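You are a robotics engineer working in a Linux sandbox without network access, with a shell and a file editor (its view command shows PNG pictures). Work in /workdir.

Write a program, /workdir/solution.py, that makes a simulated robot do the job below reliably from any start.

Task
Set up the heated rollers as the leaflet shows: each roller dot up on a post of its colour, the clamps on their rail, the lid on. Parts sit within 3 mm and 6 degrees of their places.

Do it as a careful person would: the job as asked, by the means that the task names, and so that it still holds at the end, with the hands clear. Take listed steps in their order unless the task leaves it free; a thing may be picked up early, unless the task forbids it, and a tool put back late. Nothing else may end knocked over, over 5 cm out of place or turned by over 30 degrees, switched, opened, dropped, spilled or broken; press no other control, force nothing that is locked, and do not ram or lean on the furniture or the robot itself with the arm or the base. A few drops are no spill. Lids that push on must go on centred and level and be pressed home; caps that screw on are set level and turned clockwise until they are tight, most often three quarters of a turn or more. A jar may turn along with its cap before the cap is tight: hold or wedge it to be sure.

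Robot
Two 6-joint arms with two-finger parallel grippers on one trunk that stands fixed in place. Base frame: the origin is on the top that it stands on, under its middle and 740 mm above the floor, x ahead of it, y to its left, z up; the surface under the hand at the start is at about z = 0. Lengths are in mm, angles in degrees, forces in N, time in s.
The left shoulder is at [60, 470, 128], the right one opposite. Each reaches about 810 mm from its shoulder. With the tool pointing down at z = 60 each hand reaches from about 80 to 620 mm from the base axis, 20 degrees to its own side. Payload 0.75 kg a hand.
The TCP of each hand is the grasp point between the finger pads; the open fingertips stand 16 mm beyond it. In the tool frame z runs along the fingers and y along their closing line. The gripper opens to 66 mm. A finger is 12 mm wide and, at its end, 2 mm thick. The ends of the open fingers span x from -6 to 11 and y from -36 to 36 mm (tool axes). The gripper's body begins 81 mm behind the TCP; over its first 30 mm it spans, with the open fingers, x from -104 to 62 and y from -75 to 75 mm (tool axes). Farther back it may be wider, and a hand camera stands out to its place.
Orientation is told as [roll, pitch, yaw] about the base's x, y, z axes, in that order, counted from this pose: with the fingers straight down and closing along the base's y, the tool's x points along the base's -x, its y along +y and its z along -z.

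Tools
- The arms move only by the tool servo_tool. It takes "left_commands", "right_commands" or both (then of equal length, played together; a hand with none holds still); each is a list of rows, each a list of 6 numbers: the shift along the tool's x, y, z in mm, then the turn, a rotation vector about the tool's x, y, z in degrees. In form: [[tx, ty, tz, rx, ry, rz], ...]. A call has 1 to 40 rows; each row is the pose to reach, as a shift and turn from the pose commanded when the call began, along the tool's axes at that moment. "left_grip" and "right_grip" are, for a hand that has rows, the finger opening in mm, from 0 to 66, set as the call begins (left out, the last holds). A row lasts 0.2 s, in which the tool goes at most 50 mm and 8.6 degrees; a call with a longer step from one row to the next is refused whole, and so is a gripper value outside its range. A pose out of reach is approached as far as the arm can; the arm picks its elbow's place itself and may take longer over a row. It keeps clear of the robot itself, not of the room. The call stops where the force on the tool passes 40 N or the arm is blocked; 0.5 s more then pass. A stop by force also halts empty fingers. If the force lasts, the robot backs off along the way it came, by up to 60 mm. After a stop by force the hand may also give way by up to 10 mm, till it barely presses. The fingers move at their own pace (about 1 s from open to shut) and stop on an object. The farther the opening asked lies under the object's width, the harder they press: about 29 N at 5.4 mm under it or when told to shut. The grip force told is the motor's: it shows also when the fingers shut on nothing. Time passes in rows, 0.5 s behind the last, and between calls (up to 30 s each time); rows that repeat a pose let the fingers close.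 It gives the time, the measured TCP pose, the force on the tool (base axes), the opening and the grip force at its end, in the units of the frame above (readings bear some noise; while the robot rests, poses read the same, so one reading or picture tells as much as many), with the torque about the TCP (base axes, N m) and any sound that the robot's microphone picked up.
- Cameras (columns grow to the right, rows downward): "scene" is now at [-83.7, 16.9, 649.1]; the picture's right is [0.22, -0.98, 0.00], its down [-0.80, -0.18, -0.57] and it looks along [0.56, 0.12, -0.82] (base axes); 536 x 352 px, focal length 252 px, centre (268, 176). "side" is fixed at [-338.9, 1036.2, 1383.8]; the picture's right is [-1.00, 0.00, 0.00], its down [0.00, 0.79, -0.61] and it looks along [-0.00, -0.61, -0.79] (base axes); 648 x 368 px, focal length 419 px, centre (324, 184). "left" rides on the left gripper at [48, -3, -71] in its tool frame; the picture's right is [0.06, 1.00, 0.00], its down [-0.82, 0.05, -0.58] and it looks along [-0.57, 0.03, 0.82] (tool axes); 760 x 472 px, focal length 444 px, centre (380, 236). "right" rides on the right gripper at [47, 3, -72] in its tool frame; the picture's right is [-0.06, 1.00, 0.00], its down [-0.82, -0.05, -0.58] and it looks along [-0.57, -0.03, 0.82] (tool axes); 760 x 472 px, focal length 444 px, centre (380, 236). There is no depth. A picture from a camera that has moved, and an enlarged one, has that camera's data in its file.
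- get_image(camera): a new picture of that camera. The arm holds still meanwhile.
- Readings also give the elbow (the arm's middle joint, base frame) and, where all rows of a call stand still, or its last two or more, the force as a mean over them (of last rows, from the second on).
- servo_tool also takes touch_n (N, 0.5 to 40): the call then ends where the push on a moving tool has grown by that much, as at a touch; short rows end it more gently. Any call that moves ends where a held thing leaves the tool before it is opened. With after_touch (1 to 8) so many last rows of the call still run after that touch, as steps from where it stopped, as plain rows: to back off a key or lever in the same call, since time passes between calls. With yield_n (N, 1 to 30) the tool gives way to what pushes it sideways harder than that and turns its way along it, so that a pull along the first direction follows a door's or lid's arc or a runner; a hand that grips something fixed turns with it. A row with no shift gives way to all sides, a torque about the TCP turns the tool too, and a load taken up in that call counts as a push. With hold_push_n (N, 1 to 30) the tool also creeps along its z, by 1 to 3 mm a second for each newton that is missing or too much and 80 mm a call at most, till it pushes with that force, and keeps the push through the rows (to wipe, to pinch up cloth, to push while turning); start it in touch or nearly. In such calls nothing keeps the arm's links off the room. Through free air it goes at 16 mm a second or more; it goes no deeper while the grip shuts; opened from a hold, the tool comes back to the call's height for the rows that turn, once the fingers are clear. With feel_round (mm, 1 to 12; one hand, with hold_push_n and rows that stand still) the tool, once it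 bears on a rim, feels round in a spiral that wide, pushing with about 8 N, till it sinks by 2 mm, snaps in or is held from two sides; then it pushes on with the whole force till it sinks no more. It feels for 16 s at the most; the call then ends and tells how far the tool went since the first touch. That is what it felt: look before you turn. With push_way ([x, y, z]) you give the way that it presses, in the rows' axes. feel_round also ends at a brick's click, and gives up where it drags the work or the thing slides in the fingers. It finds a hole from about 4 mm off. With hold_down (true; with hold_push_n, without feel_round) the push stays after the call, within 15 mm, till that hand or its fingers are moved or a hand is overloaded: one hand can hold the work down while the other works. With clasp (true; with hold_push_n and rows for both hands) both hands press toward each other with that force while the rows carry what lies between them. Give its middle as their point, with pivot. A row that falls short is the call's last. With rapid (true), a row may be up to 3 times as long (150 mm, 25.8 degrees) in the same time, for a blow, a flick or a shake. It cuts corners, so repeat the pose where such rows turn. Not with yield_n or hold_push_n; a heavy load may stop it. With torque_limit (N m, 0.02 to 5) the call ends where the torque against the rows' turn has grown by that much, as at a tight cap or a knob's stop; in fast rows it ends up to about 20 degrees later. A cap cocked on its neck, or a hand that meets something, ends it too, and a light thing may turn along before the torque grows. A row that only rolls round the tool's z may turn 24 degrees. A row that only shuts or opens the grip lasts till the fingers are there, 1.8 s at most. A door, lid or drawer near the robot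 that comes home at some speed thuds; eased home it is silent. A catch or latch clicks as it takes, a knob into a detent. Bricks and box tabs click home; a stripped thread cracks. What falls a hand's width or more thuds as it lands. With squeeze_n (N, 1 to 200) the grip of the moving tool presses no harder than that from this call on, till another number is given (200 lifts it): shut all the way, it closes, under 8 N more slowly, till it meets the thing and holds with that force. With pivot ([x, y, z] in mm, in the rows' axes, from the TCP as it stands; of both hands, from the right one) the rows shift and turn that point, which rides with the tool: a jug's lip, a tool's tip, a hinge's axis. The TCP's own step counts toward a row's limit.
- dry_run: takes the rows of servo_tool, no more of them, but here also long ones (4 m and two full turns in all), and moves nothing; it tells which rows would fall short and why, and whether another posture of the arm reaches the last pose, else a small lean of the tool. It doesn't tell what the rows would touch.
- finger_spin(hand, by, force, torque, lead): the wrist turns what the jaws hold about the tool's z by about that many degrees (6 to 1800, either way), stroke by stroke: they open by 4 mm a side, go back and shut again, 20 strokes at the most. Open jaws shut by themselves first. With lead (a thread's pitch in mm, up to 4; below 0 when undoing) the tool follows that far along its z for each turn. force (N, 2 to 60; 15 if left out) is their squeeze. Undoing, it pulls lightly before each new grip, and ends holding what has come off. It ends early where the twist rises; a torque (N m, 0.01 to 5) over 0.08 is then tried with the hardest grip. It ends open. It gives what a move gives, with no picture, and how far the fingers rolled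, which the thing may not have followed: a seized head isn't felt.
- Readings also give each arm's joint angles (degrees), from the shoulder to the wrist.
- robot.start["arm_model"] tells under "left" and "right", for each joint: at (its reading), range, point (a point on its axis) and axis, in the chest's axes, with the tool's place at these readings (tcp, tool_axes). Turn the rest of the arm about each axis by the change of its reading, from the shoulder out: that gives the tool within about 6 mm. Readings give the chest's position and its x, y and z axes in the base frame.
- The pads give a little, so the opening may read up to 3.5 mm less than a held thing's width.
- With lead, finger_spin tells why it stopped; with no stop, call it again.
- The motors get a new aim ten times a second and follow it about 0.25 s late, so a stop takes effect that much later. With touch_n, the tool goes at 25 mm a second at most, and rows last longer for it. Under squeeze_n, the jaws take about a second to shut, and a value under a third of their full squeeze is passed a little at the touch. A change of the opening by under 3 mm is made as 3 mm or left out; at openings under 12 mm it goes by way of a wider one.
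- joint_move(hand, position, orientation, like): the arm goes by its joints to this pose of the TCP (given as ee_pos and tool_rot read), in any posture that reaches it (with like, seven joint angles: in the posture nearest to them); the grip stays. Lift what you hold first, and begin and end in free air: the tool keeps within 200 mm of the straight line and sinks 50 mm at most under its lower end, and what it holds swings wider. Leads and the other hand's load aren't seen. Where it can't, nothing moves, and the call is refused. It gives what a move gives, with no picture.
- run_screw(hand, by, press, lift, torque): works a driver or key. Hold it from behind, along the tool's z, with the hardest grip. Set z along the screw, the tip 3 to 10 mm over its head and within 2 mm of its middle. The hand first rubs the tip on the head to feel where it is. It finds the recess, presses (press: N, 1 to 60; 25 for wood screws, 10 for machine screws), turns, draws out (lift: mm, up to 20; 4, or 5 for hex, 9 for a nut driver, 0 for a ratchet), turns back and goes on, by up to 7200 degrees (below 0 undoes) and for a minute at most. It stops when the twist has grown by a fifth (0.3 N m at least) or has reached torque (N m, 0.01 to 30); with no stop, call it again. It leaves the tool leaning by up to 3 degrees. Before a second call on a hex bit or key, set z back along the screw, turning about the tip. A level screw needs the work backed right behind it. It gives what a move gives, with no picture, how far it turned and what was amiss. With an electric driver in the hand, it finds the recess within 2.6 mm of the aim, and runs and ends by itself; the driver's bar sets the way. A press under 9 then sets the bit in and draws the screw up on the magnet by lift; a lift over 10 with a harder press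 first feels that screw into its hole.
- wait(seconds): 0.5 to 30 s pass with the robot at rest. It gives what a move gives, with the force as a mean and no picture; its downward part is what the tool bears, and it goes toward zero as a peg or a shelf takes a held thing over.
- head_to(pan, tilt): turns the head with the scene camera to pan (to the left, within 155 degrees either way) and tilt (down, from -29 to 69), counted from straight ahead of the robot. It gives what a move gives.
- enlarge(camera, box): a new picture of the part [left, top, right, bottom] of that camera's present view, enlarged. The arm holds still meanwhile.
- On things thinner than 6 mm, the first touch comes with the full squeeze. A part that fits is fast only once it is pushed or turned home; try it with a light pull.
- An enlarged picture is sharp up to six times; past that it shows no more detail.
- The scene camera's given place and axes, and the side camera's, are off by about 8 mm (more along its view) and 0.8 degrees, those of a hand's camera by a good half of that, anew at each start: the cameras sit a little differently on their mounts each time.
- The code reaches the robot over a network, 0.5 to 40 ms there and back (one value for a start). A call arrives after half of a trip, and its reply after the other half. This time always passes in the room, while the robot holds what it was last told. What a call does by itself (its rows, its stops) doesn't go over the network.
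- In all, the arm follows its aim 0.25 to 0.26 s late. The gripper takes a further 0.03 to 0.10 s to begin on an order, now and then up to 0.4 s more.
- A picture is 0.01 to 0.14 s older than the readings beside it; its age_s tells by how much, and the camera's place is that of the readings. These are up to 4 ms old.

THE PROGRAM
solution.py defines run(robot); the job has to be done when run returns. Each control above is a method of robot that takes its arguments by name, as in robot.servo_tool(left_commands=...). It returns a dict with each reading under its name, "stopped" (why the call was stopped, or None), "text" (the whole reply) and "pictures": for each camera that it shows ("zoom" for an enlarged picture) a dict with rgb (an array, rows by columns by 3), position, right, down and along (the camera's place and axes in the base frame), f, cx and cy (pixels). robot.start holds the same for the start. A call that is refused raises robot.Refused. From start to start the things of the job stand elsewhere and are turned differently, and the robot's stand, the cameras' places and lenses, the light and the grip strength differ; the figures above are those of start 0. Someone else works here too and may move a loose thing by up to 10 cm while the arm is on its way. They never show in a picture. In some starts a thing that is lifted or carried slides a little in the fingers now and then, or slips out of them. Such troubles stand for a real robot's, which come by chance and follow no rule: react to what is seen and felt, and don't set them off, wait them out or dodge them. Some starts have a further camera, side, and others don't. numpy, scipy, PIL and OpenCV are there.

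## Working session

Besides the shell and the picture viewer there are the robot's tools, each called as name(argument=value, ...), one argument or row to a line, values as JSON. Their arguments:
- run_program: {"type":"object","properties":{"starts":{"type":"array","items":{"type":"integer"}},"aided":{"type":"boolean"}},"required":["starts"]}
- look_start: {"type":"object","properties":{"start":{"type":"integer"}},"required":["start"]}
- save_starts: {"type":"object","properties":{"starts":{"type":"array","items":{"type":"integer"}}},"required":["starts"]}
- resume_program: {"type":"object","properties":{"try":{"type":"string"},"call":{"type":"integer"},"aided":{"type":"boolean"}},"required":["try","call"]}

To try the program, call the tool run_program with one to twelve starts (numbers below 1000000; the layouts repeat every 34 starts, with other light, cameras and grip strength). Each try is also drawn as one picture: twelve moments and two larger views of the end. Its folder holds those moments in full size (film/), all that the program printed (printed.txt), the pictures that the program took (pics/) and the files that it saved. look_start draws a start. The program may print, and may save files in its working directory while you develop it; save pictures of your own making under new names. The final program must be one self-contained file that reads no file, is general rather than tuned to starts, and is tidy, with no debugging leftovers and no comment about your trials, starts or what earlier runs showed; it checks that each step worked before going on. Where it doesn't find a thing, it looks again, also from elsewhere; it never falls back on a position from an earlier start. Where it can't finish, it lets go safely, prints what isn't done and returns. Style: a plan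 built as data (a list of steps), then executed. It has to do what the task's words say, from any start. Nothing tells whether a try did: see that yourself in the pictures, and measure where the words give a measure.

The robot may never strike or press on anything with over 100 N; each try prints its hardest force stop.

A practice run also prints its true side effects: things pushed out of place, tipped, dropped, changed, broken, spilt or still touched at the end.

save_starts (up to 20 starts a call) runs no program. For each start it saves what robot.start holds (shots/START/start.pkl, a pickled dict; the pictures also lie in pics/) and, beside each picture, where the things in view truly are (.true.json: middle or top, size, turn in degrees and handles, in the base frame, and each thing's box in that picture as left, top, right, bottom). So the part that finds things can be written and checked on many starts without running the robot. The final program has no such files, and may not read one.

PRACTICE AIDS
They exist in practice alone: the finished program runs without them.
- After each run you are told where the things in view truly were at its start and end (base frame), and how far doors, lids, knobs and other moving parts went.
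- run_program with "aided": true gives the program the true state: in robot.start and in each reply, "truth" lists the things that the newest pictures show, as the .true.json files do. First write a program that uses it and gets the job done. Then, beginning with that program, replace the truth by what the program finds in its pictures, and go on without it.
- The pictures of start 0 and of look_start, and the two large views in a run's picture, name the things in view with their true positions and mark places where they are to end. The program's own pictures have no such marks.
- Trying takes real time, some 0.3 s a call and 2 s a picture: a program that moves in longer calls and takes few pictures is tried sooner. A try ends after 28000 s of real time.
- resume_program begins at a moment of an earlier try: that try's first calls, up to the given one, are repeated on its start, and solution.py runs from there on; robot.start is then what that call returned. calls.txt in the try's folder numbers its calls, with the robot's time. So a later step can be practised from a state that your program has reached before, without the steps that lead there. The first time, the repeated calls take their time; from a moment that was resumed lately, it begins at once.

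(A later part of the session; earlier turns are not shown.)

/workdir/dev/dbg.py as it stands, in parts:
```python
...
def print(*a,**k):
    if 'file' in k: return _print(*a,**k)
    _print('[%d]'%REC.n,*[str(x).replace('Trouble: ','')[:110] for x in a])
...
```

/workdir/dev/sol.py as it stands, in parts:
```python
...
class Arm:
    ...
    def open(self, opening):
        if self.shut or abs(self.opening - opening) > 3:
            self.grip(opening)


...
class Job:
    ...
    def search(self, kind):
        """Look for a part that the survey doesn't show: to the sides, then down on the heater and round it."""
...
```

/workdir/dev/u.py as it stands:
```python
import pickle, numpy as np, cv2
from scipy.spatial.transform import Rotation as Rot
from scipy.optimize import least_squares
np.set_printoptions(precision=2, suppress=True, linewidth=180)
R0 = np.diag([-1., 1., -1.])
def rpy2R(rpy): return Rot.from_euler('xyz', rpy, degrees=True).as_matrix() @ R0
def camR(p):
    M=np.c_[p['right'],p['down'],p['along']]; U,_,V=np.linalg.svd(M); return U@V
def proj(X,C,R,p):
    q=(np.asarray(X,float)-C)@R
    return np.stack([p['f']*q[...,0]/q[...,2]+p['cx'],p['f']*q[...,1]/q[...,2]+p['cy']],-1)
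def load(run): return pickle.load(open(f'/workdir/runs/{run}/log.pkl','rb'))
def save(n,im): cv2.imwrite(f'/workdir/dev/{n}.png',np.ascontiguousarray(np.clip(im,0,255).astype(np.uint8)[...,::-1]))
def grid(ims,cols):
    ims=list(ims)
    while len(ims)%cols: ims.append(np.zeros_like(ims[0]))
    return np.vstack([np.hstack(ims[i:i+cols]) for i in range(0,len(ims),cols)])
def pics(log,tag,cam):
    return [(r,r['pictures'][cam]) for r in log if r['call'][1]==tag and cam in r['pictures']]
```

```bash
cd /workdir && sed -n 280,296p src/40_world.py; sed -n 1,18p src/50_plan.py; cat dev/dbg.py; cat dev/sh.sh; cat dev/v.py; cat dev/l1.py; ls runs | tail -20
```

```text
                  (pose((self.leaflet_x, -30, 0), ry(17 * DEG)) @ pose((50, 0, 100)), (50, 280, 200), 0),
                  column(np.eye(4), 48, 0, 700), column(np.eye(4), 66, 0, 50)]
        solids += [column(flat(*arm.chain.shoulder[:2], 0), radius, 0, high) for arm in self.arms
                   for radius, high in ((108, 85), (66, 165))]
        if 'heater' in self.belief:
            solids += [(self.heater() @ pose(DECK_Z / 2 * UP), (*HEATER_HALF, DECK_Z / 2), 0),
                       (self.heater() @ pose((BAYS[0][1], 0, RAIL_Z - 9)), (14, 64, 9), 0)]
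            solids += [column(self.seat(place), POST_RADIUS[place[0]], 0, POST_Z - DECK_Z)
                       for place in POSTS if not self.filled(place)]
        for thing in self.things:
            if thing is not without:
                T = self.where(thing)
                if thing.kind in ROLLER_RADIUS:
                    solids.append(column(T, ROLLER_RADIUS[thing.kind], 0, ROLLER_HEIGHT))
                else:
                    solids += [(T @ pose(middle * UP), half, 0) for middle, half in BOXES[thing.kind]]
        return solids


# ---------------------------------------------------------------- grasps, routes and viewpoints

LIFT = 80.
CLEAR_Z = 135.  # above all that stands on the table or the heater
ELBOW_ROOM = 68.
RELAY_COST = 7.
GAP = 6.  # between an open finger and the thing

# The gripper behind its fingers as balls: x, y, z in the tool frame and the radius.
BODY = np.array([(x, y, -98, 22) for x in (-10, 10) for y in (-58, -20, 20, 58)]
                + [(54, 0, -80, 15), (-80, -8, -120, 31), (-80, 8, -120, 31), (-40, 0, -120, 31),
                   (0, 0, -150, 42), (0, 0, -200, 52)], float)

# Ways round obstacles, the cheapest first: cost, how far up and ahead, and the share of the way spent getting there.
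DETOURS = sorted((up / 40 + abs(ahead) / 30 + wait, up, ahead, wait)
                 for up in (0, 25, 50, 90, 140) for ahead in (-120, -80, -40, 0, 40, 80) for wait in (0, 0.15))


# ======== development wrapper
import pickle, time, sys, traceback, os
np.set_printoptions(precision=1, suppress=True, linewidth=200)
LOG = open('trace.txt', 'w')
class Rec:
    def __init__(s, robot): s.r=robot; s.start=robot.start; s.Refused=robot.Refused; s.log=[]; s.n=0; s.last=robot.start
    def __getattr__(s,n):
        def f(**k):
            r=getattr(s.r,n)(**k); s.n+=1
            if 'time_s' in r: s.last=r
            s.log.append((n,k,dict(r,pictures={c:{a:b for a,b in p.items() if a!='rgb'} for c,p in r.get('pictures',{}).items()})))
            if 'sound' in r.get('text','').lower() or 'heard' in r.get('text','').lower(): say('SOUND',[l for l in r['text'].split('\n') if 'ound' in l or 'heard' in l])
            if 'leant' in r.get('text',''): say('LEANT',[l for l in r['text'].split('\n') if 'leant' in l]); print('LEANT')
            return r
        return f
REC=None; FITS=[]
def say(*a): print('[%d %.0fs]'%(REC.n,REC.last['time_s']),*a,file=LOG,flush=True)
def hook(owner,name,after=None,before=None):
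    old=getattr(owner,name) if owner else globals()[name]
    def new(*a,**k):
        if before: before(*a,**k)
        r=old(*a,**k)
        if after: after(r,*a,**k)
        return r
    if owner: setattr(owner,name,new)
    else: globals()[name]=new
def lean(T): return float(angle_between(T[:3,2],-UP))
hook(Arm,'glide',lambda r,a,*p,**k: say('   glide',a.name[0],'z%.0f'%p[-1][2,3],'miss',a.miss(p[-1]),'rot',turn_of(a.tool()@inv(p[-1]))/DEG,'F',np.array(REC.last[a.name+'_force'])))
hook(Arm,'grip',lambda r,a,o: say('   grip',o,'->',a.opening,REC.last[a.name+'_grasp_force']))
hook(Job,'travel',lambda r,j,a,g: say('  travel',a.name[0],g[:3,3],'lean %.0f'%lean(g),'q',np.round(a.q/DEG),'miss',a.miss(g)))
def _look(r,w,a):
    v,found,marks=r
    e=[np.linalg.norm(v.project(w.landmark(o))-m.pixel) for o,m in found.items()] or [0]
    say('  look',a.name[0],'marks',len(marks),'found',len(found),'heater',len(set(found)&set(w.landmarks(True))),'res %.1f/%.1f'%(np.median(e),max(e)),'jit',w.belief['jitter'],'H',w.belief['heater'])
hook(World,'look',_look)
def _fit(r,views,kind,T,frame,sigma,reaches=None):
    d=inv(frame)@r[0]@inv(T)@frame
    say('  fit',kind,'agree',r[1],'d',d[:3,3],turn_of(d)/DEG,'at',apply(r[0],MIDDLES[kind]))
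    FITS.append((REC.n,kind,T,r[0],[(v.camera,v.f,v.centre,v.size) for v in views]))
QUIET=[False]
def _fit2(r,*a):
    if QUIET[0] is False: _fit(r,*a)
    else: QUIET[0].append((r,a))
hook(None,'fit_shape',_fit2)
_mh=Job.measure_held
def _measure(j,arm):
    QUIET[0]=[]
    try: return _mh(j,arm)
    finally:
        fits,QUIET[0]=QUIET[0],False
        if fits:
            k=int(np.argmax([f[0][1]*(1.2 if i==0 else 1) for i,f in enumerate(fits)]))
            if k: say('  SLIP',SLIPS[k],'first',fits[0][0][1])
            _fit(fits[k][0],*fits[0][1])
Job.measure_held=_measure
hook(Arm,'feel',lambda r,a: say('   FEEL',[l[-22:] for l in REC.last['text'].split('\n') if 'first touch' in l],str(REC.last['stopped'])[30:90],a.tool()[:3,3],'F',np.array(REC.last[a.name+'_force'])))

hook(Planner,'choose_pick',lambda r,p,place,*a: say(' PICK',place,r[1].name[0],'at',p.world.where(r[0])[:3,3],'lean %.0f'%lean(r[3]),'w',r[2].width))
hook(Planner,'choose_put',lambda r,p,arm,place: say(' PUT',place,'home' if r[0] else 'table',r[1][:3,3],'lean %.0f'%lean(r[1])))
hook(World,'survey',lambda r,w,*a,**k: say('SURVEY H',w.belief['heater'],'missing',{k:w.missing(k) for k in SHAPES if w.missing(k)},'scene',w.belief['scene'],[(t.kind,t.T[:3,3]) for t in w.things if t not in w.belief and not t.place]))
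_init=Trouble.__init__
def _tr(s,*a): say('TROUBLE',*a); _init(s,*a)
Trouble.__init__=_tr
hook(None,'cover',lambda r,v,kind,*a: say('   cover %.2f'%r))
def _g(r,view,joint):
    rgb = cv2.blur(view.sample(view.project(joint[:, None] + np.arange(-5, 14, 0.5)[:, None] * UP)), (3, 1))
    pink = np.add(*chroma(rgb))
    beside = np.minimum(np.maximum.accumulate(pink, 1), np.maximum.accumulate(pink[:, ::-1], 1)[:, ::-1])
    say('  GAPES',r,np.where(rgb.max(-1).min(1) > 3,((beside - pink > 0.12) & (rgb.max(-1) > 40)).sum(1) / 2,-1)[::2],'depth %.2f'%np.median((beside-pink).max(1)))
def _p(path,p,arm,goal):
    room=clearance(arm.tool(path),p.balls(arm),p.world.solids())
    if room.min()<min(room[0]-3,room[-1]-3,15) or (arm.held and arm.held.kind=='lid'): say('  PATH room %.0f ends %.0f %.0f fold %.0f'%(room.min(),room[0],room[-1],path[:,2].min()/DEG))
hook(Planner,'path',_p)
hook(None,'gapes',_g)
hook(Arm,'relax',lambda r,a: say('   relax',a.tool()[:3,3],'F',np.array(REC.last[a.name+'_force'])))
_att=Job.attempt
def _attempt(j,action):
    def act():
        try: action()
        except Trouble: raise
        except Exception: traceback.print_exc(file=LOG); raise
    return _att(j,act)
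Job.attempt=_attempt
_print=print
def print(*a,**k):
    if 'file' in k: return _print(*a,**k)
    _print('[%d]'%REC.n,*[str(x).replace('Trouble: ','')[:110] for x in a])
_run=run
def run(robot):
    global REC
    REC=Rec(robot); t0=time.time()
    try: _run(REC)
    except Exception: traceback.print_exc(file=LOG); print('EXC',traceback.format_exc()[-120:])
    print('calls',REC.n,'sim %.0f real %.0f'%(REC.last['time_s'],time.time()-t0))
    pickle.dump((REC.log,FITS),open('log.pkl','wb')); LOG.close()
#!/bin/bash
awk -v a=$2 -v b=$3 '{n=substr($1,2)+0; if(n>=a&&n<=b) print}' /workdir/runs/$1/trace.txt | sed 's/  */ /g; s/\[ /[/g; s/ jit \[[^]]*\]//' | cut -c1-${4:-130}
from sol import *
from u import save,grid
import pickle,glob,sys,json
np.set_printoptions(precision=1, suppress=True, linewidth=200)
class Run:
    def __init__(s,name):
        s.dir=glob.glob(f'/workdir/runs/{name}')[0]; s.log,s.fits=pickle.load(open(s.dir+'/log.pkl','rb'))[:2]
        files=[f for f in sorted(glob.glob(s.dir+'/pics/*.png'),key=lambda f:int(f.split('/')[-1].split('_')[0])) if not f.split('/')[-1].startswith('000')]
        calls=[i+1 for i,(n,k,r) in enumerate(s.log) if r['pictures']]
        assert len(files)==len(calls),(len(files),len(calls))
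        s.file=dict(zip(calls,files)); s.gain={}
    def pic(s,n):
        cam,p=list(s.log[n-1][2]['pictures'].items())[0]
        return cam,dict(p,rgb=cv2.imread(s.file[n])[...,::-1].copy())
    def view(s,n,camera=None):
        cam,p=s.pic(n); cam='scene' if cam=='zoom' else cam
        if cam not in s.gain:
            j=json.load(open(f'{s.dir}/pics/000_{cam}.json')); j={k.lower():v for k,v in j.items()}
            st=[dict(q,rgb=None) for q in [p]][0]
            s0=pickle.load(open(s.dir+'/gain.pkl','rb')) if glob.glob(s.dir+'/gain.pkl') else None
            if s0 and cam in s0: s.gain[cam]=s0[cam]
            else:
                s.gain[cam]=white_balance(pickle.load(open('/workdir/shots/%s/start.pkl'%s.dir.split('start')[-1],'rb'))['pictures'][cam])
        return View(p,camera_pose(p) if camera is None else camera,s.gain[cam])
    def fit(s,n,k=0):
        _,kind,T0,T1,cams=[f for f in s.fits if f[0]==n][k]
        return s.view(n,cams[0][0]),kind,T0,T1
def show(v,kind,Ts,half=None,size=380):
    T=Ts[-1]
    if half: v=v.crop(apply(T,MIDDLES[kind]),half)
    sc=size/v.size[1]
    im=cv2.resize(np.clip(v.rgb*1.2,0,255).astype(np.uint8),None,fx=sc,fy=sc,interpolation=cv2.INTER_CUBIC)
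    for T,col in zip(Ts[::-1],((255,255,255),(0,80,255))):
        pts,n=outline(v,SHAPES[kind],T,4)
        for q in v.project(apply(T,pts)): cv2.circle(im,tuple(np.round(q*sc-.5).astype(int)),1,col,-1)
    for e in shape_edges(v,kind,Ts[-1],3): cv2.circle(im,tuple(np.round(e[3:5]*sc-.5).astype(int)),1,(255,0,0),-1)
    return im[:size,:size] if half else im
if __name__=='__main__':
    r=Run(sys.argv[1]); half=float(sys.argv[2]); ims=[]
    for n in map(int,sys.argv[3:]):
        if any(f[0]==n for f in r.fits):
            v,kind,T0,T1=r.fit(n); ims.append(show(v,kind,[T0,T1],half))
        else:
            v=r.view(n); ims.append(cv2.resize(np.clip(v.rgb*1.2,0,255).astype(np.uint8),None,fx=380/v.size[1],fy=380/v.size[1]))
        cv2.putText(ims[-1],str(n),(5,20),0,.6,(255,255,0),2)
    w=max(i.shape[1] for i in ims); ims=[np.pad(i,((0,380-i.shape[0]),(0,w-i.shape[1]),(0,0))) for i in ims]
    save('g',grid(ims,min(len(ims),4 if half else 3)))
from v import *
def im(r,n):
    v=r.view(n); a=np.clip(v.rgb*1.25,0,255).astype(np.uint8); a=cv2.resize(a,(608,378),interpolation=cv2.INTER_AREA); cv2.putText(a,str(n),(5,20),0,.6,(255,255,0),2); return a
if __name__=='__main__':
    ims=[]
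    for spec in sys.argv[1:]:
        name,ns=spec.split(':'); r=Run(name); ims+=[im(r,int(n)) for n in ns.split(',')]
    while len(ims)%3: ims.append(ims[0]*0)
    save('g',grid(ims,3))
023_start8
024_start8
025_start1
025_start12
025_start14
025_start15
025_start16
025_start17
025_start19
025_start7
026_start36
026_start37
026_start38
026_start39
026_start42
026_start43
026_start45
026_start47
026_start48
026_start52
```

```bash
cd /workdir && ls runs/026_36* ; sh dev/sh.sh 026_36 1 70 220 2>&1 | head -100
```

```text
awk: fatal: cannot open file `/workdir/runs/026_36/trace.txt' for reading: No such file or directoryls: cannot access 'runs/026_36*': No such file or directory
```

```bash
cd /workdir && sh dev/sh.sh 026_start36 1 70 220 2>&1 | head -70; cd dev && python l1.py 026_start36:46,48,51,55,66
```

```text
[10 7s] fit lid agree 128 d [-0.2 3.2 -0.1] [-0.1 -0. 0.9] at [415.4 447.8 52.4]
[10 7s] SURVEY H [329.9 115.1 -80.6] missing {} scene [-0.3 -2.5 -6.1 -0. 0.4 -0.3] [('clamp', array([198.3, -238.4, 2. ])), ('clamp', array([343.8, -375.3, 2. ])), ('clamp', array([403. , -375.8, 2. ])), ('clamp', array
[10 7s] PICK ('purple', -106.0, 43.0) l at [285.2 -178.4 2. ] lean 40 w 33.0
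[11 13s] travel l [225.1 170.1 218.1] lean 20 q [-71. -11. 107. 17. 74. -59.] miss [-1.3 -0. -2. ]
[12 13s] look l marks 17 found 13 heater 13 res 0.1/0.2 H [329.2 112.9 -80.5]
[14 19s] travel l [414.1 188.3 218.1] lean 20 q [-31. 26. 57. -17. 105. 116.] miss [2.5 2.7 2.2]
[15 19s] look l marks 11 found 10 heater 10 res 0.1/0.2 H [330.5 111.5 -80.7]
[17 27s] travel l [368.1 184.3 236.5] lean 30 q [-31. 15. 74. -28. 98. -77.] miss [0.6 -0.3 -2.3]
[18 27s] look l marks 12 found 12 heater 12 res 0.1/0.2 H [330.2 110.9 -80.7]
[20 36s] travel l [262.3 150.9 236.5] lean 30 q [-71. -9. 103. 27. 69. 119.] miss [-3. -1.4 1.6]
[21 36s] look l marks 12 found 12 heater 12 res 0.1/0.2 H [330.1 110.7 -80.6]
[22 41s] travel l [327.1 136.2 207.3] lean 10 q [-54. 21. 66. 6. 102. 23.] miss [1.9 0.2 1.7]
[23 41s] look l marks 10 found 10 heater 10 res 0.1/0.2 H [330.1 110.7 -80.6]
[24 44s] travel l [277.6 -150.1 110.5] lean 40 q [-70. 39. 61. -4. 39. 8.] miss [0.1 -0.4 1.9]
[25 45s] grip 45.0 -> 45.0 0.0
[26 45s] look l marks 4 found 4 heater 0 res 0.0/0.0 H [330.4 110.9 -80.7]
[26 45s] PICK ('purple', -106.0, 43.0) l at [285.1 -182.3 2.1] lean 40 w 33.0
[27 47s] glide l z89 miss [-0.9 2.1 -2.2] rot [0.3 -0.2 0.1] F [0.5 -0.9 1.4]
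[28 48s] glide l z89 miss [-1.3 -0.1 -0.9] rot [0.5 0.2 0. ] F [-3.5 7.2 -0.5]
[29 48s] cover 0.84
[30 50s] glide l z61 miss [1.4 -1.9 3.3] rot [-0.6 -0.2 -0.1] F [0.7 -2. 0.9]
[31 51s] glide l z61 miss [1. 1.4 -1.8] rot [0.5 -0.1 -0.2] F [1. -5.1 -0.3]
[32 52s] grip 0 -> 31.9 32.4
[33 54s] glide l z139 miss [-1.3 -0.1 -6. ] rot [0.5 0.3 -0.3] F [0.6 -0.6 -3.1]
[33 54s] PUT ('purple', -106.0, 43.0) home [349.4 223. 104.7] lean 39
[34 59s] travel l [266.3 196.1 169.7] lean 39 q [-73. -12. 123. 44. 59. -87.] miss [1.3 -0.9 1.9]
[35 59s] look l marks 2 found 2 heater 2 res 0.3/0.3 H [330.4 110.9 -80.7]
[35 59s] cover 0.87
[35 59s] fit purple agree 117 d [-1.4 0.2 0.1] [-0.3 0.3 0. ] at [272.7 194.1 146.1]
[36 62s] glide l z163 miss [-0.5 0.6 -0.1] rot [-0.2 -0.2 -0.2] F [0.9 0.1 1.1]
[37 62s] look l marks 0 found 0 heater 0 res 0.0/0.0 H [330.4 110.9 -80.7]
[37 62s] cover 0.87
[37 62s] fit purple agree 114 d [0.8 -0. 0.2] [0.1 1.4 0. ] at [355.9 222.9 138. ]
[38 64s] glide l z138 miss [0.4 -0.2 -0.5] rot [0. 0.1 0.4] F [0.2 0.8 0.7]
[39 66s] glide l z104 miss [-0.3 -0. 0.9] rot [0.1 -0.3 0.1] F [-1.6 1.2 4.5]
[40 68s] grip 45.0 -> 44.8 0.0
[41 69s] glide l z154 miss [-0.3 0.7 2.2] rot [-0.2 -0.1 0.2] F [-0.6 0.5 -1.8]
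[42 70s] travel l [324.5 225.5 154.7] lean 39 q [-60. -11. 126. 44. 48. -78.] miss [0.7 -1. 0.6]
[43 70s] look l marks 1 found 1 heater 1 res 0.0/0.0 H [330.4 110.9 -80.7]
[43 70s] PICK ('purple', -53.0, 43.0) r at [343.9 -282.2 2.1] lean 0 w 33.0
[45 81s] travel r [241.7 49.3 155.7] lean 40 q [78. 18. 89. -32. 43. 51.] miss [-0.1 -0.1 0. ]
[46 81s] look r marks 5 found 5 heater 5 res 1.0/2.0 H [331.4 112.8 -80.6]
[47 84s] travel r [368.7 -9.7 176.9] lean 40 q [44. 29. 73. 34. 58. -70.] miss [1.3 0.5 2. ]
[48 84s] look r marks 3 found 0 heater 0 res 0.0/0.0 H [331.4 112.8 -80.6]
[50 90s] travel r [290.2 107.8 162.3] lean 30 q [72. 42. 50. -18. 59. -148.] miss [-1.6 0. -0.5]
[51 90s] look r marks 7 found 0 heater 0 res 0.0/0.0 H [331.4 112.8 -80.6]
[54 102s] travel r [322.5 83.5 201.4] lean 30 q [59. 40. 45. 11. 65. 150.] miss [1. -0.4 -0.4]
[55 102s] look r marks 9 found 0 heater 0 res 0.0/0.0 H [331.4 112.8 -80.6]
[55 102s] TROUBLE the right camera does not make out the heater
[64 108s] fit lid agree 127 d [-0.2 3.2 -0.1] [-0.1 -0. 0.9] at [416.8 445.4 52.4]
[64 108s] SURVEY H [331.4 112.7 -80.6] missing {} scene [1.8 -3.8 -5.3 -0. 0.5 -0.3] [('clamp', array([200. , -240.8, 2. ])), ('clamp', array([345.5, -377.8, 2. ])), ('clamp', array([404.8, -378.3, 2. ])), ('clamp', arra
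[64 108s] PICK ('purple', -53.0, 43.0) r at [403.8 -230.2 2. ] lean 0 w 33.0
[65 118s] travel r [368.8 -9.8 176.9] lean 40 q [44. 28. 73. 34. 57. -70.] miss [-0.7 -1.3 2.9]
[66 118s] look r marks 5 found 0 heater 0 res 0.0/0.0 H [331.4 112.7 -80.6]
[68 123s] travel r [290.3 107.7 162.3] lean 30 q [72. 41. 50. -18. 58. -148.] miss [-1.6 -0.2 -0.2]
[69 123s] look r marks 8 found 0 heater 0 res 0.0/0.0 H [331.4 112.7 -80.6]
```

View /workdir/dev/g.png

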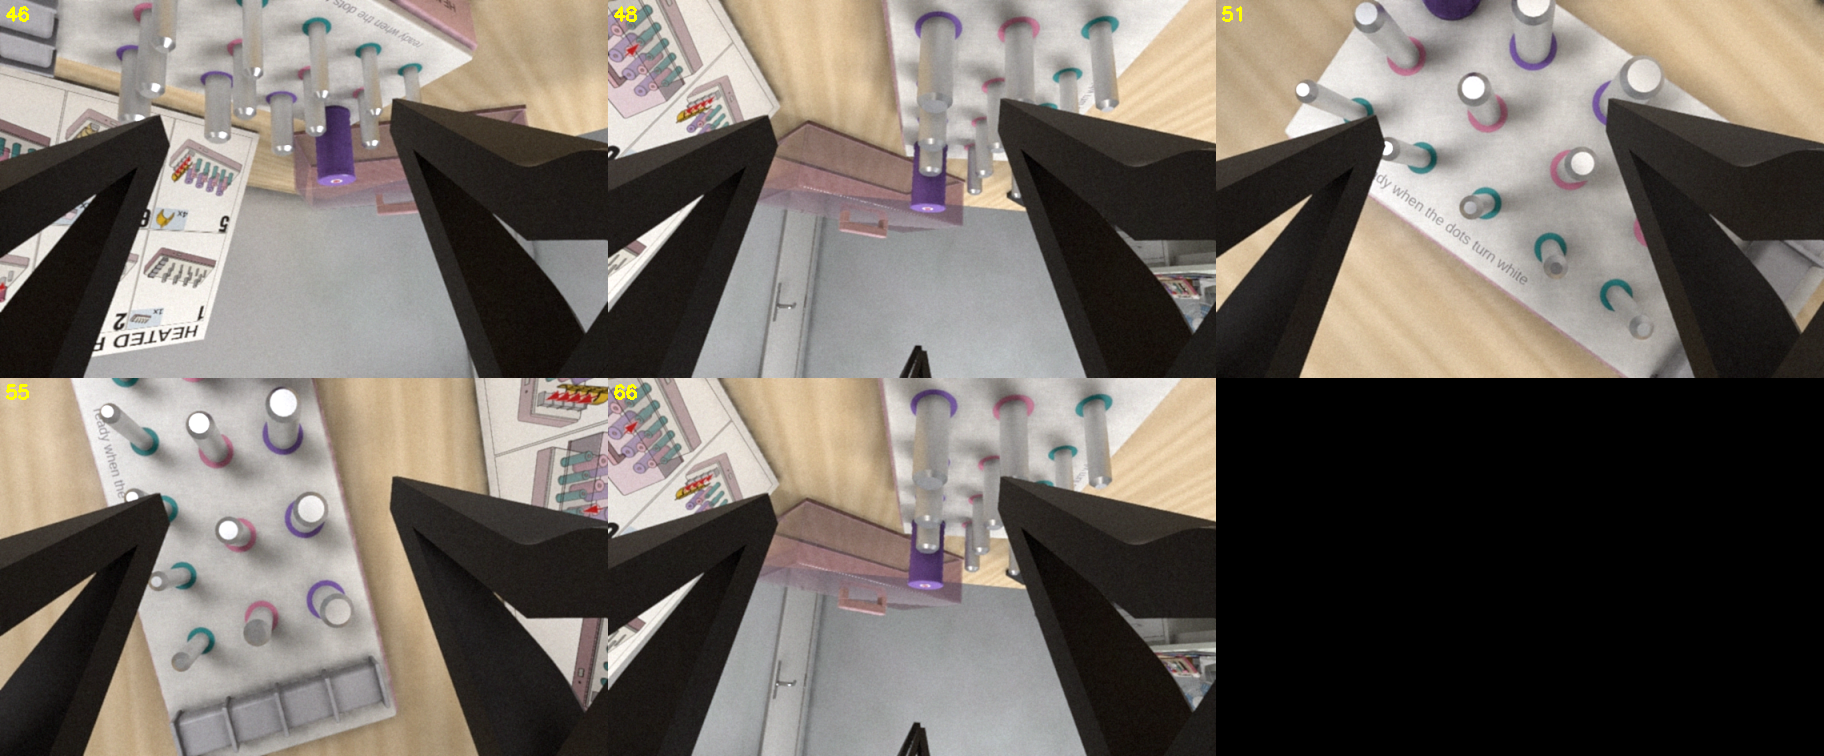

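```bash
cd /workdir && cat > dev/r1.py <<'E'
import re,glob,numpy as np,collections
rows=[]
for f in sorted(glob.glob('/workdir/runs/02[0-6]*/trace.txt'))+sorted(glob.glob('/workdir/runs/01[5-9]*/trace.txt')):
    lean=None; seen={'l':0,'r':0}
    for l in open(f):
        m=re.search(r'travel (\w) .*lean (\d+)',l)
        if m: lean=int(m[2])
        m=re.search(r'\[(\d+) .*look (\w) marks (\d+) found (\d+) heater (\d+) res ([\d.]+)/([\d.]+)',l)
        if m:
            seen[m[2]]+=1
            rows.append((f.split('/')[-2],int(m[1]),m[2],seen[m[2]],lean,int(m[3]),int(m[4]),int(m[5]),float(m[6]),float(m[7])))
a=np.array([r[3:] for r in rows],float)
print(len(a))
ok=a[:,3]>0
print('median res pct',np.percentile(a[ok,5],[50,90,99,99.9,100]),'max',np.percentile(a[ok,6],[50,90,99,99.9,100]))
for r in rows:
    if r[8]>=0.6 or r[9]>=2: print(r)
print('first looks')
for k in (1,2,3,4,5):
    b=a[a[:,0]==k]
    print(k,collections.Counter(b[:,1].astype(int).tolist()),'found<6',(b[:,3]<6).mean().round(2),'found0',(b[:,3]==0).sum(),len(b))
for L in (0,10,20,30,40,50):
    b=a[(a[:,0]<=5)&(a[:,1]==L)]
    if len(b): print(L,len(b),b[:,2].mean().round(1),b[:,3].mean().round(1),(b[:,3]<4).mean().round(2))
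E
python dev/r1.py
```

```text
3504
median res pct [0.1 0.1 0.3 0.6 1.1] max [0.1 0.3 1.1 2.1 2.7]
('026_start36', 46, 'r', 1, 40, 5, 5, 5, 1.0, 2.0)
('026_start37', 74, 'r', 17, 10, 3, 2, 2, 0.6, 0.7)
('026_start37', 120, 'r', 26, 0, 6, 5, 5, 0.6, 0.8)
('026_start37', 239, 'r', 42, 0, 10, 8, 7, 0.6, 1.3)
('026_start37', 290, 'r', 52, 0, 7, 7, 7, 0.1, 2.1)
('026_start37', 374, 'r', 67, 10, 4, 3, 3, 0.6, 0.6)
('015_start4', 35, 'r', 9, 30, 3, 2, 2, 1.1, 1.2)
('015_start4', 44, 'r', 10, 30, 3, 3, 3, 0.9, 1.1)
('016_start0', 180, 'r', 29, 30, 9, 9, 9, 0.1, 2.7)
('016_start0', 205, 'l', 11, 0, 9, 7, 7, 0.1, 2.6)
('016_start3', 243, 'r', 44, 0, 7, 7, 7, 0.1, 2.0)
('016_start3', 271, 'r', 50, 0, 7, 6, 6, 0.1, 2.1)
('016_start3', 273, 'r', 51, 0, 7, 6, 6, 0.1, 2.1)
('016_start3', 278, 'r', 52, 0, 6, 6, 6, 0.1, 2.2)
first looks
1 Counter({20: 35, 40: 17, 10: 17, 30: 11, 0: 6}) found<6 0.05 found0 0 86
2 Counter({30: 39, 20: 18, 10: 14, 40: 9, 0: 6}) found<6 0.03 found0 1 86
3 Counter({30: 56, 20: 11, 10: 9, 40: 4, 0: 3, 50: 3}) found<6 0.03 found0 1 86
4 Counter({30: 40, 20: 26, 10: 9, 0: 5, 40: 3, 50: 2, 60: 1}) found<6 0.03 found0 1 86
5 Counter({30: 54, 10: 11, 20: 7, 50: 7, 40: 5, 0: 2}) found<6 0.03 found0 2 86
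0 22 11.6 10.6 0.0
10 60 11.6 10.8 0.0
20 97 11.2 9.9 0.0
30 200 11.3 10.9 0.02
40 38 9.2 8.1 0.11
50 12 8.8 7.2 0.08
```

```bash
cd /workdir && sh dev/sh.sh 026_start47 366 420 150; cd dev && python v.py 026_start47 45 383 394 && cp g.png g1.png; python l1.py 026_start47:383,394
```

```text
[366 506s] glide r z119 miss [1.1 -0. 0.5] rot [0.1 -0.5 -0.2] F [-1. -2.9 -1. ]
[367 507s] glide r z119 miss [-0.2 -0.3 -0.3] rot [-0.1 -0.1 -0.2] F [-0.8 -3.6 0.5]
[368 509s] glide r z97 miss [0.4 -0.1 0.9] rot [0. -0.2 -0.2] F [-0.1 0.9 1.9]
[369 510s] glide r z91 miss [0.8 0.6 1.4] rot [-0. -0. -0.1] F [0.5 0.5 8.4]
[370 511s] grip 15.0 -> 15.3 0.1
[371 513s] glide r z142 miss [-0. -0.3 -1. ] rot [-0.4 0.1 0.3] F [-0.2 -0.3 -1.7]
[372 514s] travel r [199.5 -61.5 143.6] lean 0 q [72. 16. 85. -2. 79. -16.] miss [-0.5 0.6 -0.1]
[373 514s] look r marks 1 found 1 heater 1 res 0.0/0.0 H [343.5 -49.3 179.6]
[373 514s] fit clamp agree 70 d [-0.8 -1.5 -0. ] [-0. 0.1 -0.1] at [235.2 -62.6 67.1]
[373 514s] cover 0.82
[373 514s] PICK ('clamp', 109.0, 46.5) r at [136.1 -329. 2. ] lean 40 w 3.0
[374 517s] travel r [118.9 -248.1 145.1] lean 40 q [85. 4. 111. -13. 103. -14.] miss [2.3 -0.2 -1.1]
[375 517s] look r marks 0 found 0 heater 0 res 0.0/0.0 H [343.5 -49.3 179.6]
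[375 517s] fit clamp agree 92 d [0.3 -0.7 -0. ] [0.6 0.4 2.3] at [137.3 -329.6 20.9]
[375 517s] fit clamp agree 92 d [1.2 -0.6 0. ] [0.6 0.4 2.3] at [137.3 -329.6 20.9]
[375 517s] cover 0.94
[375 517s] PICK ('clamp', 109.0, 46.5) r at [137.1 -329.4 2. ] lean 39 w 3.0
[376 520s] glide r z63 miss [1. -0.3 0.9] rot [0. -0.3 -0.5] F [0.1 0.2 1.5]
[377 520s] cover 0.91
[378 521s] glide r z45 miss [-0.3 -0.1 0.1] rot [-0.1 -0.1 0.3] F [1.1 0.6 2.3]
[379 522s] grip 0 -> 2.2 32.9
[380 524s] glide r z125 miss [0.2 0.9 0.5] rot [0.1 -0. 0.1] F [1.2 0.1 -2.8]
[380 524s] PUT ('clamp', 109.0, 46.5) home [234.2 -107.8 90.9] lean 40
[382 535s] travel r [234.3 -82.8 215.9] lean 40 q [57. -7. 110. 27. 45. 134.] miss [-1.9 -0.2 -1.2]
[383 535s] look r marks 5 found 5 heater 5 res 0.0/0.1 H [343.5 -49.3 179.6]
[383 535s] TROUBLE the clamp part is not seen in the hand
[383 535s] fit clamp agree 36 d [-1.4 0.1 -5.1] [0.2 -1.8 0.5] at [232.8 -69.8 185.7]
[392 542s] fit lid agree 113 d [-4.3 -0.5 0.2] [0. -0.1 0.3] at [338.6 291.5 52.7]
[392 542s] SURVEY H [343.6 -49.3 179.6] missing {} scene [-6.3 2.9 14.3 -0.4 -0.1 0.3] [('lid', array([338.6, 291.6, 0.2]))]
[392 542s] PUT ('clamp', 109.0, 46.5) home [234.2 -107.8 90.9] lean 40
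[393 549s] travel r [234.3 -82.8 215.9] lean 40 q [57. -8. 110. 27. 46. 134.] miss [-2.5 -1. 0.6]
[394 549s] look r marks 5 found 5 heater 5 res 0.1/0.1 H [343.6 -49.3 179.6]
[394 549s] TROUBLE the clamp part is not seen in the hand
[394 549s] fit clamp agree 38 d [-1.4 0.1 -5.3] [0.5 -1.4 1. ] at [231.8 -70.5 187. ]
[396 560s] travel r [134. -317.7 124.9] lean 40 q [81. -6. 127. -16. 95. -18.] miss [0.6 2.7 -3. ]
[397 561s] glide r z61 miss [-0.5 -0.5 -0.5] rot [-0.8 0.1 0.1] F [-0.8 0.7 2.2]
[398 563s] glide r z44 miss [-0.3 -0.5 4.4] rot [0. -0.2 -0.3] F [-2.8 3.5 20.5]
[399 564s] glide r z44 miss [0. -0.3 1.8] rot [-0.2 -0.1 0.1] F [-3.5 2.6 21.7]
[400 565s] grip 15.0 -> 15.1 0.0
[401 567s] glide r z120 miss [-1. -0.2 6. ] rot [-0.3 -0.4 -0.3] F [0.6 -0.4 -1.2]
[410 572s] fit lid agree 115 d [-4.3 -0.6 0.2] [0. -0.1 0.3] at [338.6 291.4 52.7]
[410 572s] SURVEY H [343.6 -49.3 179.6] missing {} scene [-6.2 2.9 14.3 -0.4 -0.1 0.3] [('clamp', array([135.8, -330.6, 2. ])), ('lid', array([338.6, 
[410 572s] PICK ('clamp', 109.0, 46.5) r at [135.8 -330.6 2. ] lean 40 w 3.0
[411 578s] travel r [118.5 -249.7 145.1] lean 40 q [85. 4. 111. -13. 103. -14.] miss [1.7 1.4 0.3]
[412 578s] look r marks 0 found 0 heater 0 res 0.0/0.0 H [343.6 -49.3 179.6]
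[412 578s] fit clamp agree 91 d [-0.3 -0.2 -0.6] [0.2 -0.2 2.9] at [136.6 -331.6 20.3]
[412 578s] fit clamp agree 91 d [0.8 -0.9 -0.5] [0.1 -0.3 2.9] at [136.6 -331.5 20.4]
[412 578s] cover 0.94
[412 578s] PICK ('clamp', 109.0, 46.5) r at [136.6 -331.5 1.4] lean 40 w 3.0
[413 581s] glide r z62 miss [-0.1 -2.3 1. ] rot [-0.3 0.2 0. ] F [0.3 0.2 0.5]
[414 582s] glide r z62 miss [0.4 0.4 -0.8] rot [-0.2 0.2 -0. ] F [-0.7 -2.5 -0.1]
[415 582s] cover 0.92
[416 584s] glide r z44 miss [0.1 1.5 0.3] rot [0.2 -0.2 0.1] F [0.2 0.2 1.9]
[417 585s] grip 0 -> 2.2 32.7
[418 587s] glide r z124 miss [-0.7 1.3 -1.3] rot [0.2 0.1 0.3] F [-0.2 -0.7 -2. ]
[418 587s] PUT ('clamp', 109.0, 46.5) home [234.2 -109.1 91.2] lean 40
[420 598s] travel r [234.3 -84.1 191.2] lean 40 q [57. -6. 113. 29. 42. 131.] miss [-0.1 -0.2 -0.1]
```

View /workdir/dev/g.png

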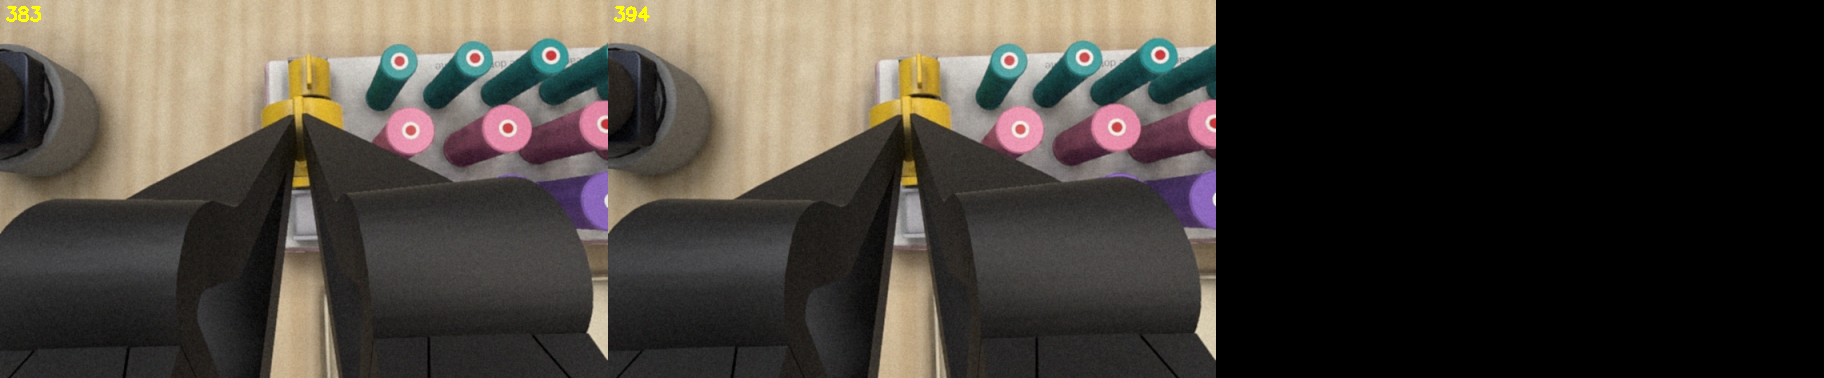

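```bash
cd /workdir && cat > dev/r2.py <<'E'
import re,glob,numpy as np,collections
v=collections.defaultdict(list)
for f in sorted(glob.glob('/workdir/runs/02[0-9]*/trace.txt')):
    held=False
    for l in open(f):
        if ' PUT ' in l: held=True
        if re.search(r'grip [1-9]',l) or 'slipped' in l: held=False
        m=re.search(r'\[(\d+) .*fit (\w+) agree (\d+)',l)
        if m and held: v[m[2]].append((int(m[3]),f.split('/')[-2],int(m[1])))
for k in v: print(k,len(v[k]),np.percentile([x[0] for x in v[k]],[1,5,25,50,90]),sorted(v[k])[:6])
E
python dev/r2.py; for s in "43 50 62" "52 20 30" "37 286 296"; do set -- $s; echo == $1; sh dev/sh.sh 026_start$1 $2 $3 140; done
```

```text
purple 282 [ 75.62 114.   213.   226.   245.  ] [(56, '021_start7', 80), (61, '021_start7', 58), (74, '021_start7', 82), (76, '021_start7', 60), (82, '021_start2', 187), (95, '021_start2', 55)]
lid 16 [102.05 106.25 110.   114.   123.  ] [(101, '020_start18', 353), (108, '020_start4', 236), (109, '021_start10', 450), (110, '025_start14', 276), (110, '025_start17', 377), (110, '026_start45', 363)]
pink 270 [ 91.42 187.9  210.25 222.5  245.  ] [(50, '020_start4', 228), (76, '021_start2', 323), (79, '021_start2', 307), (97, '021_start2', 209), (97, '021_start2', 211), (103, '025_start17', 127)]
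teal 334 [ 87.65 124.65 170.25 188.5  224.  ] [(75, '021_start8', 222), (78, '026_start42', 225), (86, '025_start15', 304), (86, '026_start42', 227), (91, '021_start8', 224), (91, '025_start15', 296)]
clamp 372 [ 46.55  65.55 105.75 121.   154.  ] [(36, '026_start47', 383), (38, '026_start47', 394), (40, '026_start47', 423), (43, '020_start13', 366), (48, '025_start12', 370), (50, '026_start47', 421)]
== 43
[50 81s] glide r z162 miss [0.3 0.8 -5.8] rot [-0.7 0.4 -0. ] F [2.2 4.9 0.2]
[51 82s] glide r z162 miss [-0.2 -0.6 0.1] rot [0.1 -0.1 0.1] F [2.2 5.7 0. ]
[52 83s] glide r z140 miss [-0.1 0. -1.7] rot [-0. 0.1 -0. ] F [0.5 -0.3 1.3]
[53 85s] glide r z106 miss [0.1 -0. 0.1] rot [-0. -0.1 -0.2] F [0.6 0.6 2.4]
[54 86s] grip 45.0 -> 44.8 0.1
[55 88s] glide r z155 miss [-1.4 -1.3 -2.5] rot [-0.1 0.2 0.3] F [0.2 0.1 -2. ]
[56 89s] travel r [260.7 -62.4 157.7] lean 0 q [65. 20. 76. -3. 86. -4.] miss [-0.5 0.2 2. ]
[57 89s] look r marks 12 found 11 heater 11 res 0.1/0.2 H [308.6 40. 87.1]
[57 89s] PICK ('purple', -53.0, 43.0) r at [288.8 -185.6 3.8] lean 0 w 33.0
[58 92s] travel r [290.2 -183.2 112.8] lean 0 q [53. 7. 105. -3. 70. -4.] miss [1.5 1.6 -1.2]
[59 92s] look r marks 5 found 5 heater 4 res 0.1/0.4 H [308.6 39.9 87.1]
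[59 92s] TROUBLE a purple roller is not where it was
[60 94s] glide r z152 miss [-0.5 0.1 0.4] rot [-0. -0.1 0.1] F [0.7 0.1 -2.6]
== 52
[20 39s] travel r [208.8 0.1 235.5] lean 30 q [76. 6. 86. -5. 57. -161.] miss [-2.2 -1. 0.9]
[21 39s] look r marks 14 found 14 heater 13 res 0.1/0.2 H [223.6 72.3 135.2]
[24 50s] travel r [228.4 -104.5 159.8] lean 50 q [80. 32. 69. -30. 113. 134.] miss [0.7 0.9 1.3]
[25 50s] look r marks 10 found 9 heater 0 res 0.0/0.1 H [223.6 72.6 134.8]
[26 55s] travel r [246.3 -188.6 111. ] lean 0 q [57. -0. 113. 3. 65. -3.] miss [2. -0.5 1.5]
[27 56s] grip 45.0 -> 45.1 0.0
[28 56s] look r marks 4 found 4 heater 3 res 0.1/0.1 H [223.7 72.7 134.8]
[28 56s] TROUBLE a purple roller is not where it was
[29 58s] glide r z152 miss [0.1 0.5 -0.3] rot [-0.2 0.2 0.2] F [-0.7 0. -2.1]
== 37
[286 462s] glide r z104 miss [-0.2 -0.7 0.8] rot [-0.3 0.1 -0.2] F [-0.2 -2.2 11.3]
[287 463s] grip 33.0 -> 32.7 0.1
[288 465s] glide r z155 miss [1.3 1.8 -5.7] rot [0. 0.2 0.2] F [0.3 0.9 -2.4]
[289 466s] travel r [353.8 -71.6 156.2] lean 0 q [54. 29. 62. -1. 89. -33.] miss [0.3 -0.3 -0.8]
[290 466s] look r marks 7 found 7 heater 7 res 0.1/2.1 H [340.4 -34.8 -2.7]
[291 470s] travel r [261.8 -434. 94. ] lean 40 q [-15. -5. 131. 24. 84. -145.] miss [2.2 -3.3 1.9]
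[292 470s] look r marks 1 found 0 heater 0 res 0.0/0.0 H [340.4 -34.8 -2.7]
[292 470s] fit teal agree 77 d [4. -1.5 -0.7] [-5.2 0.4 -0.6] at [204.1 -365. 11.8]
[292 470s] fit teal agree 0 d [0. 0. 0.] [0. 0. 0.] at [216.1 -360.6 12.5]
[292 470s] cover 0.73
[292 470s] PICK ('teal', 56.95, -38.9) r at [178.9 -346.4 10.2] lean 57 w 21.0
[293 473s] travel r [267.3 -455. 70.4] lean 57 q [-12. 17. 119. 17. 99. -159.] miss [1.5 1.8 0.2]
[294 473s] look r marks 1 found 0 heater 0 res 0.0/0.0 H [340.4 -34.8 -2.7]
[294 473s] fit teal agree 180 d [-3.1 3.4 -0. ] [-3. -0. -0.1] at [208.9 -369.3 12.4]
[294 473s] fit teal agree 179 d [2.6 -1.6 -0.7] [-0.5 2.1 0.6] at [206.1 -366.2 11. ]
[294 473s] cover 0.58
[294 473s] TROUBLE a teal part is not where it was
[295 475s] glide r z152 miss [-0.3 0.1 -0.2] rot [-0.2 -0.1 0. ] F [-0.8 0.4 -1.5]
```

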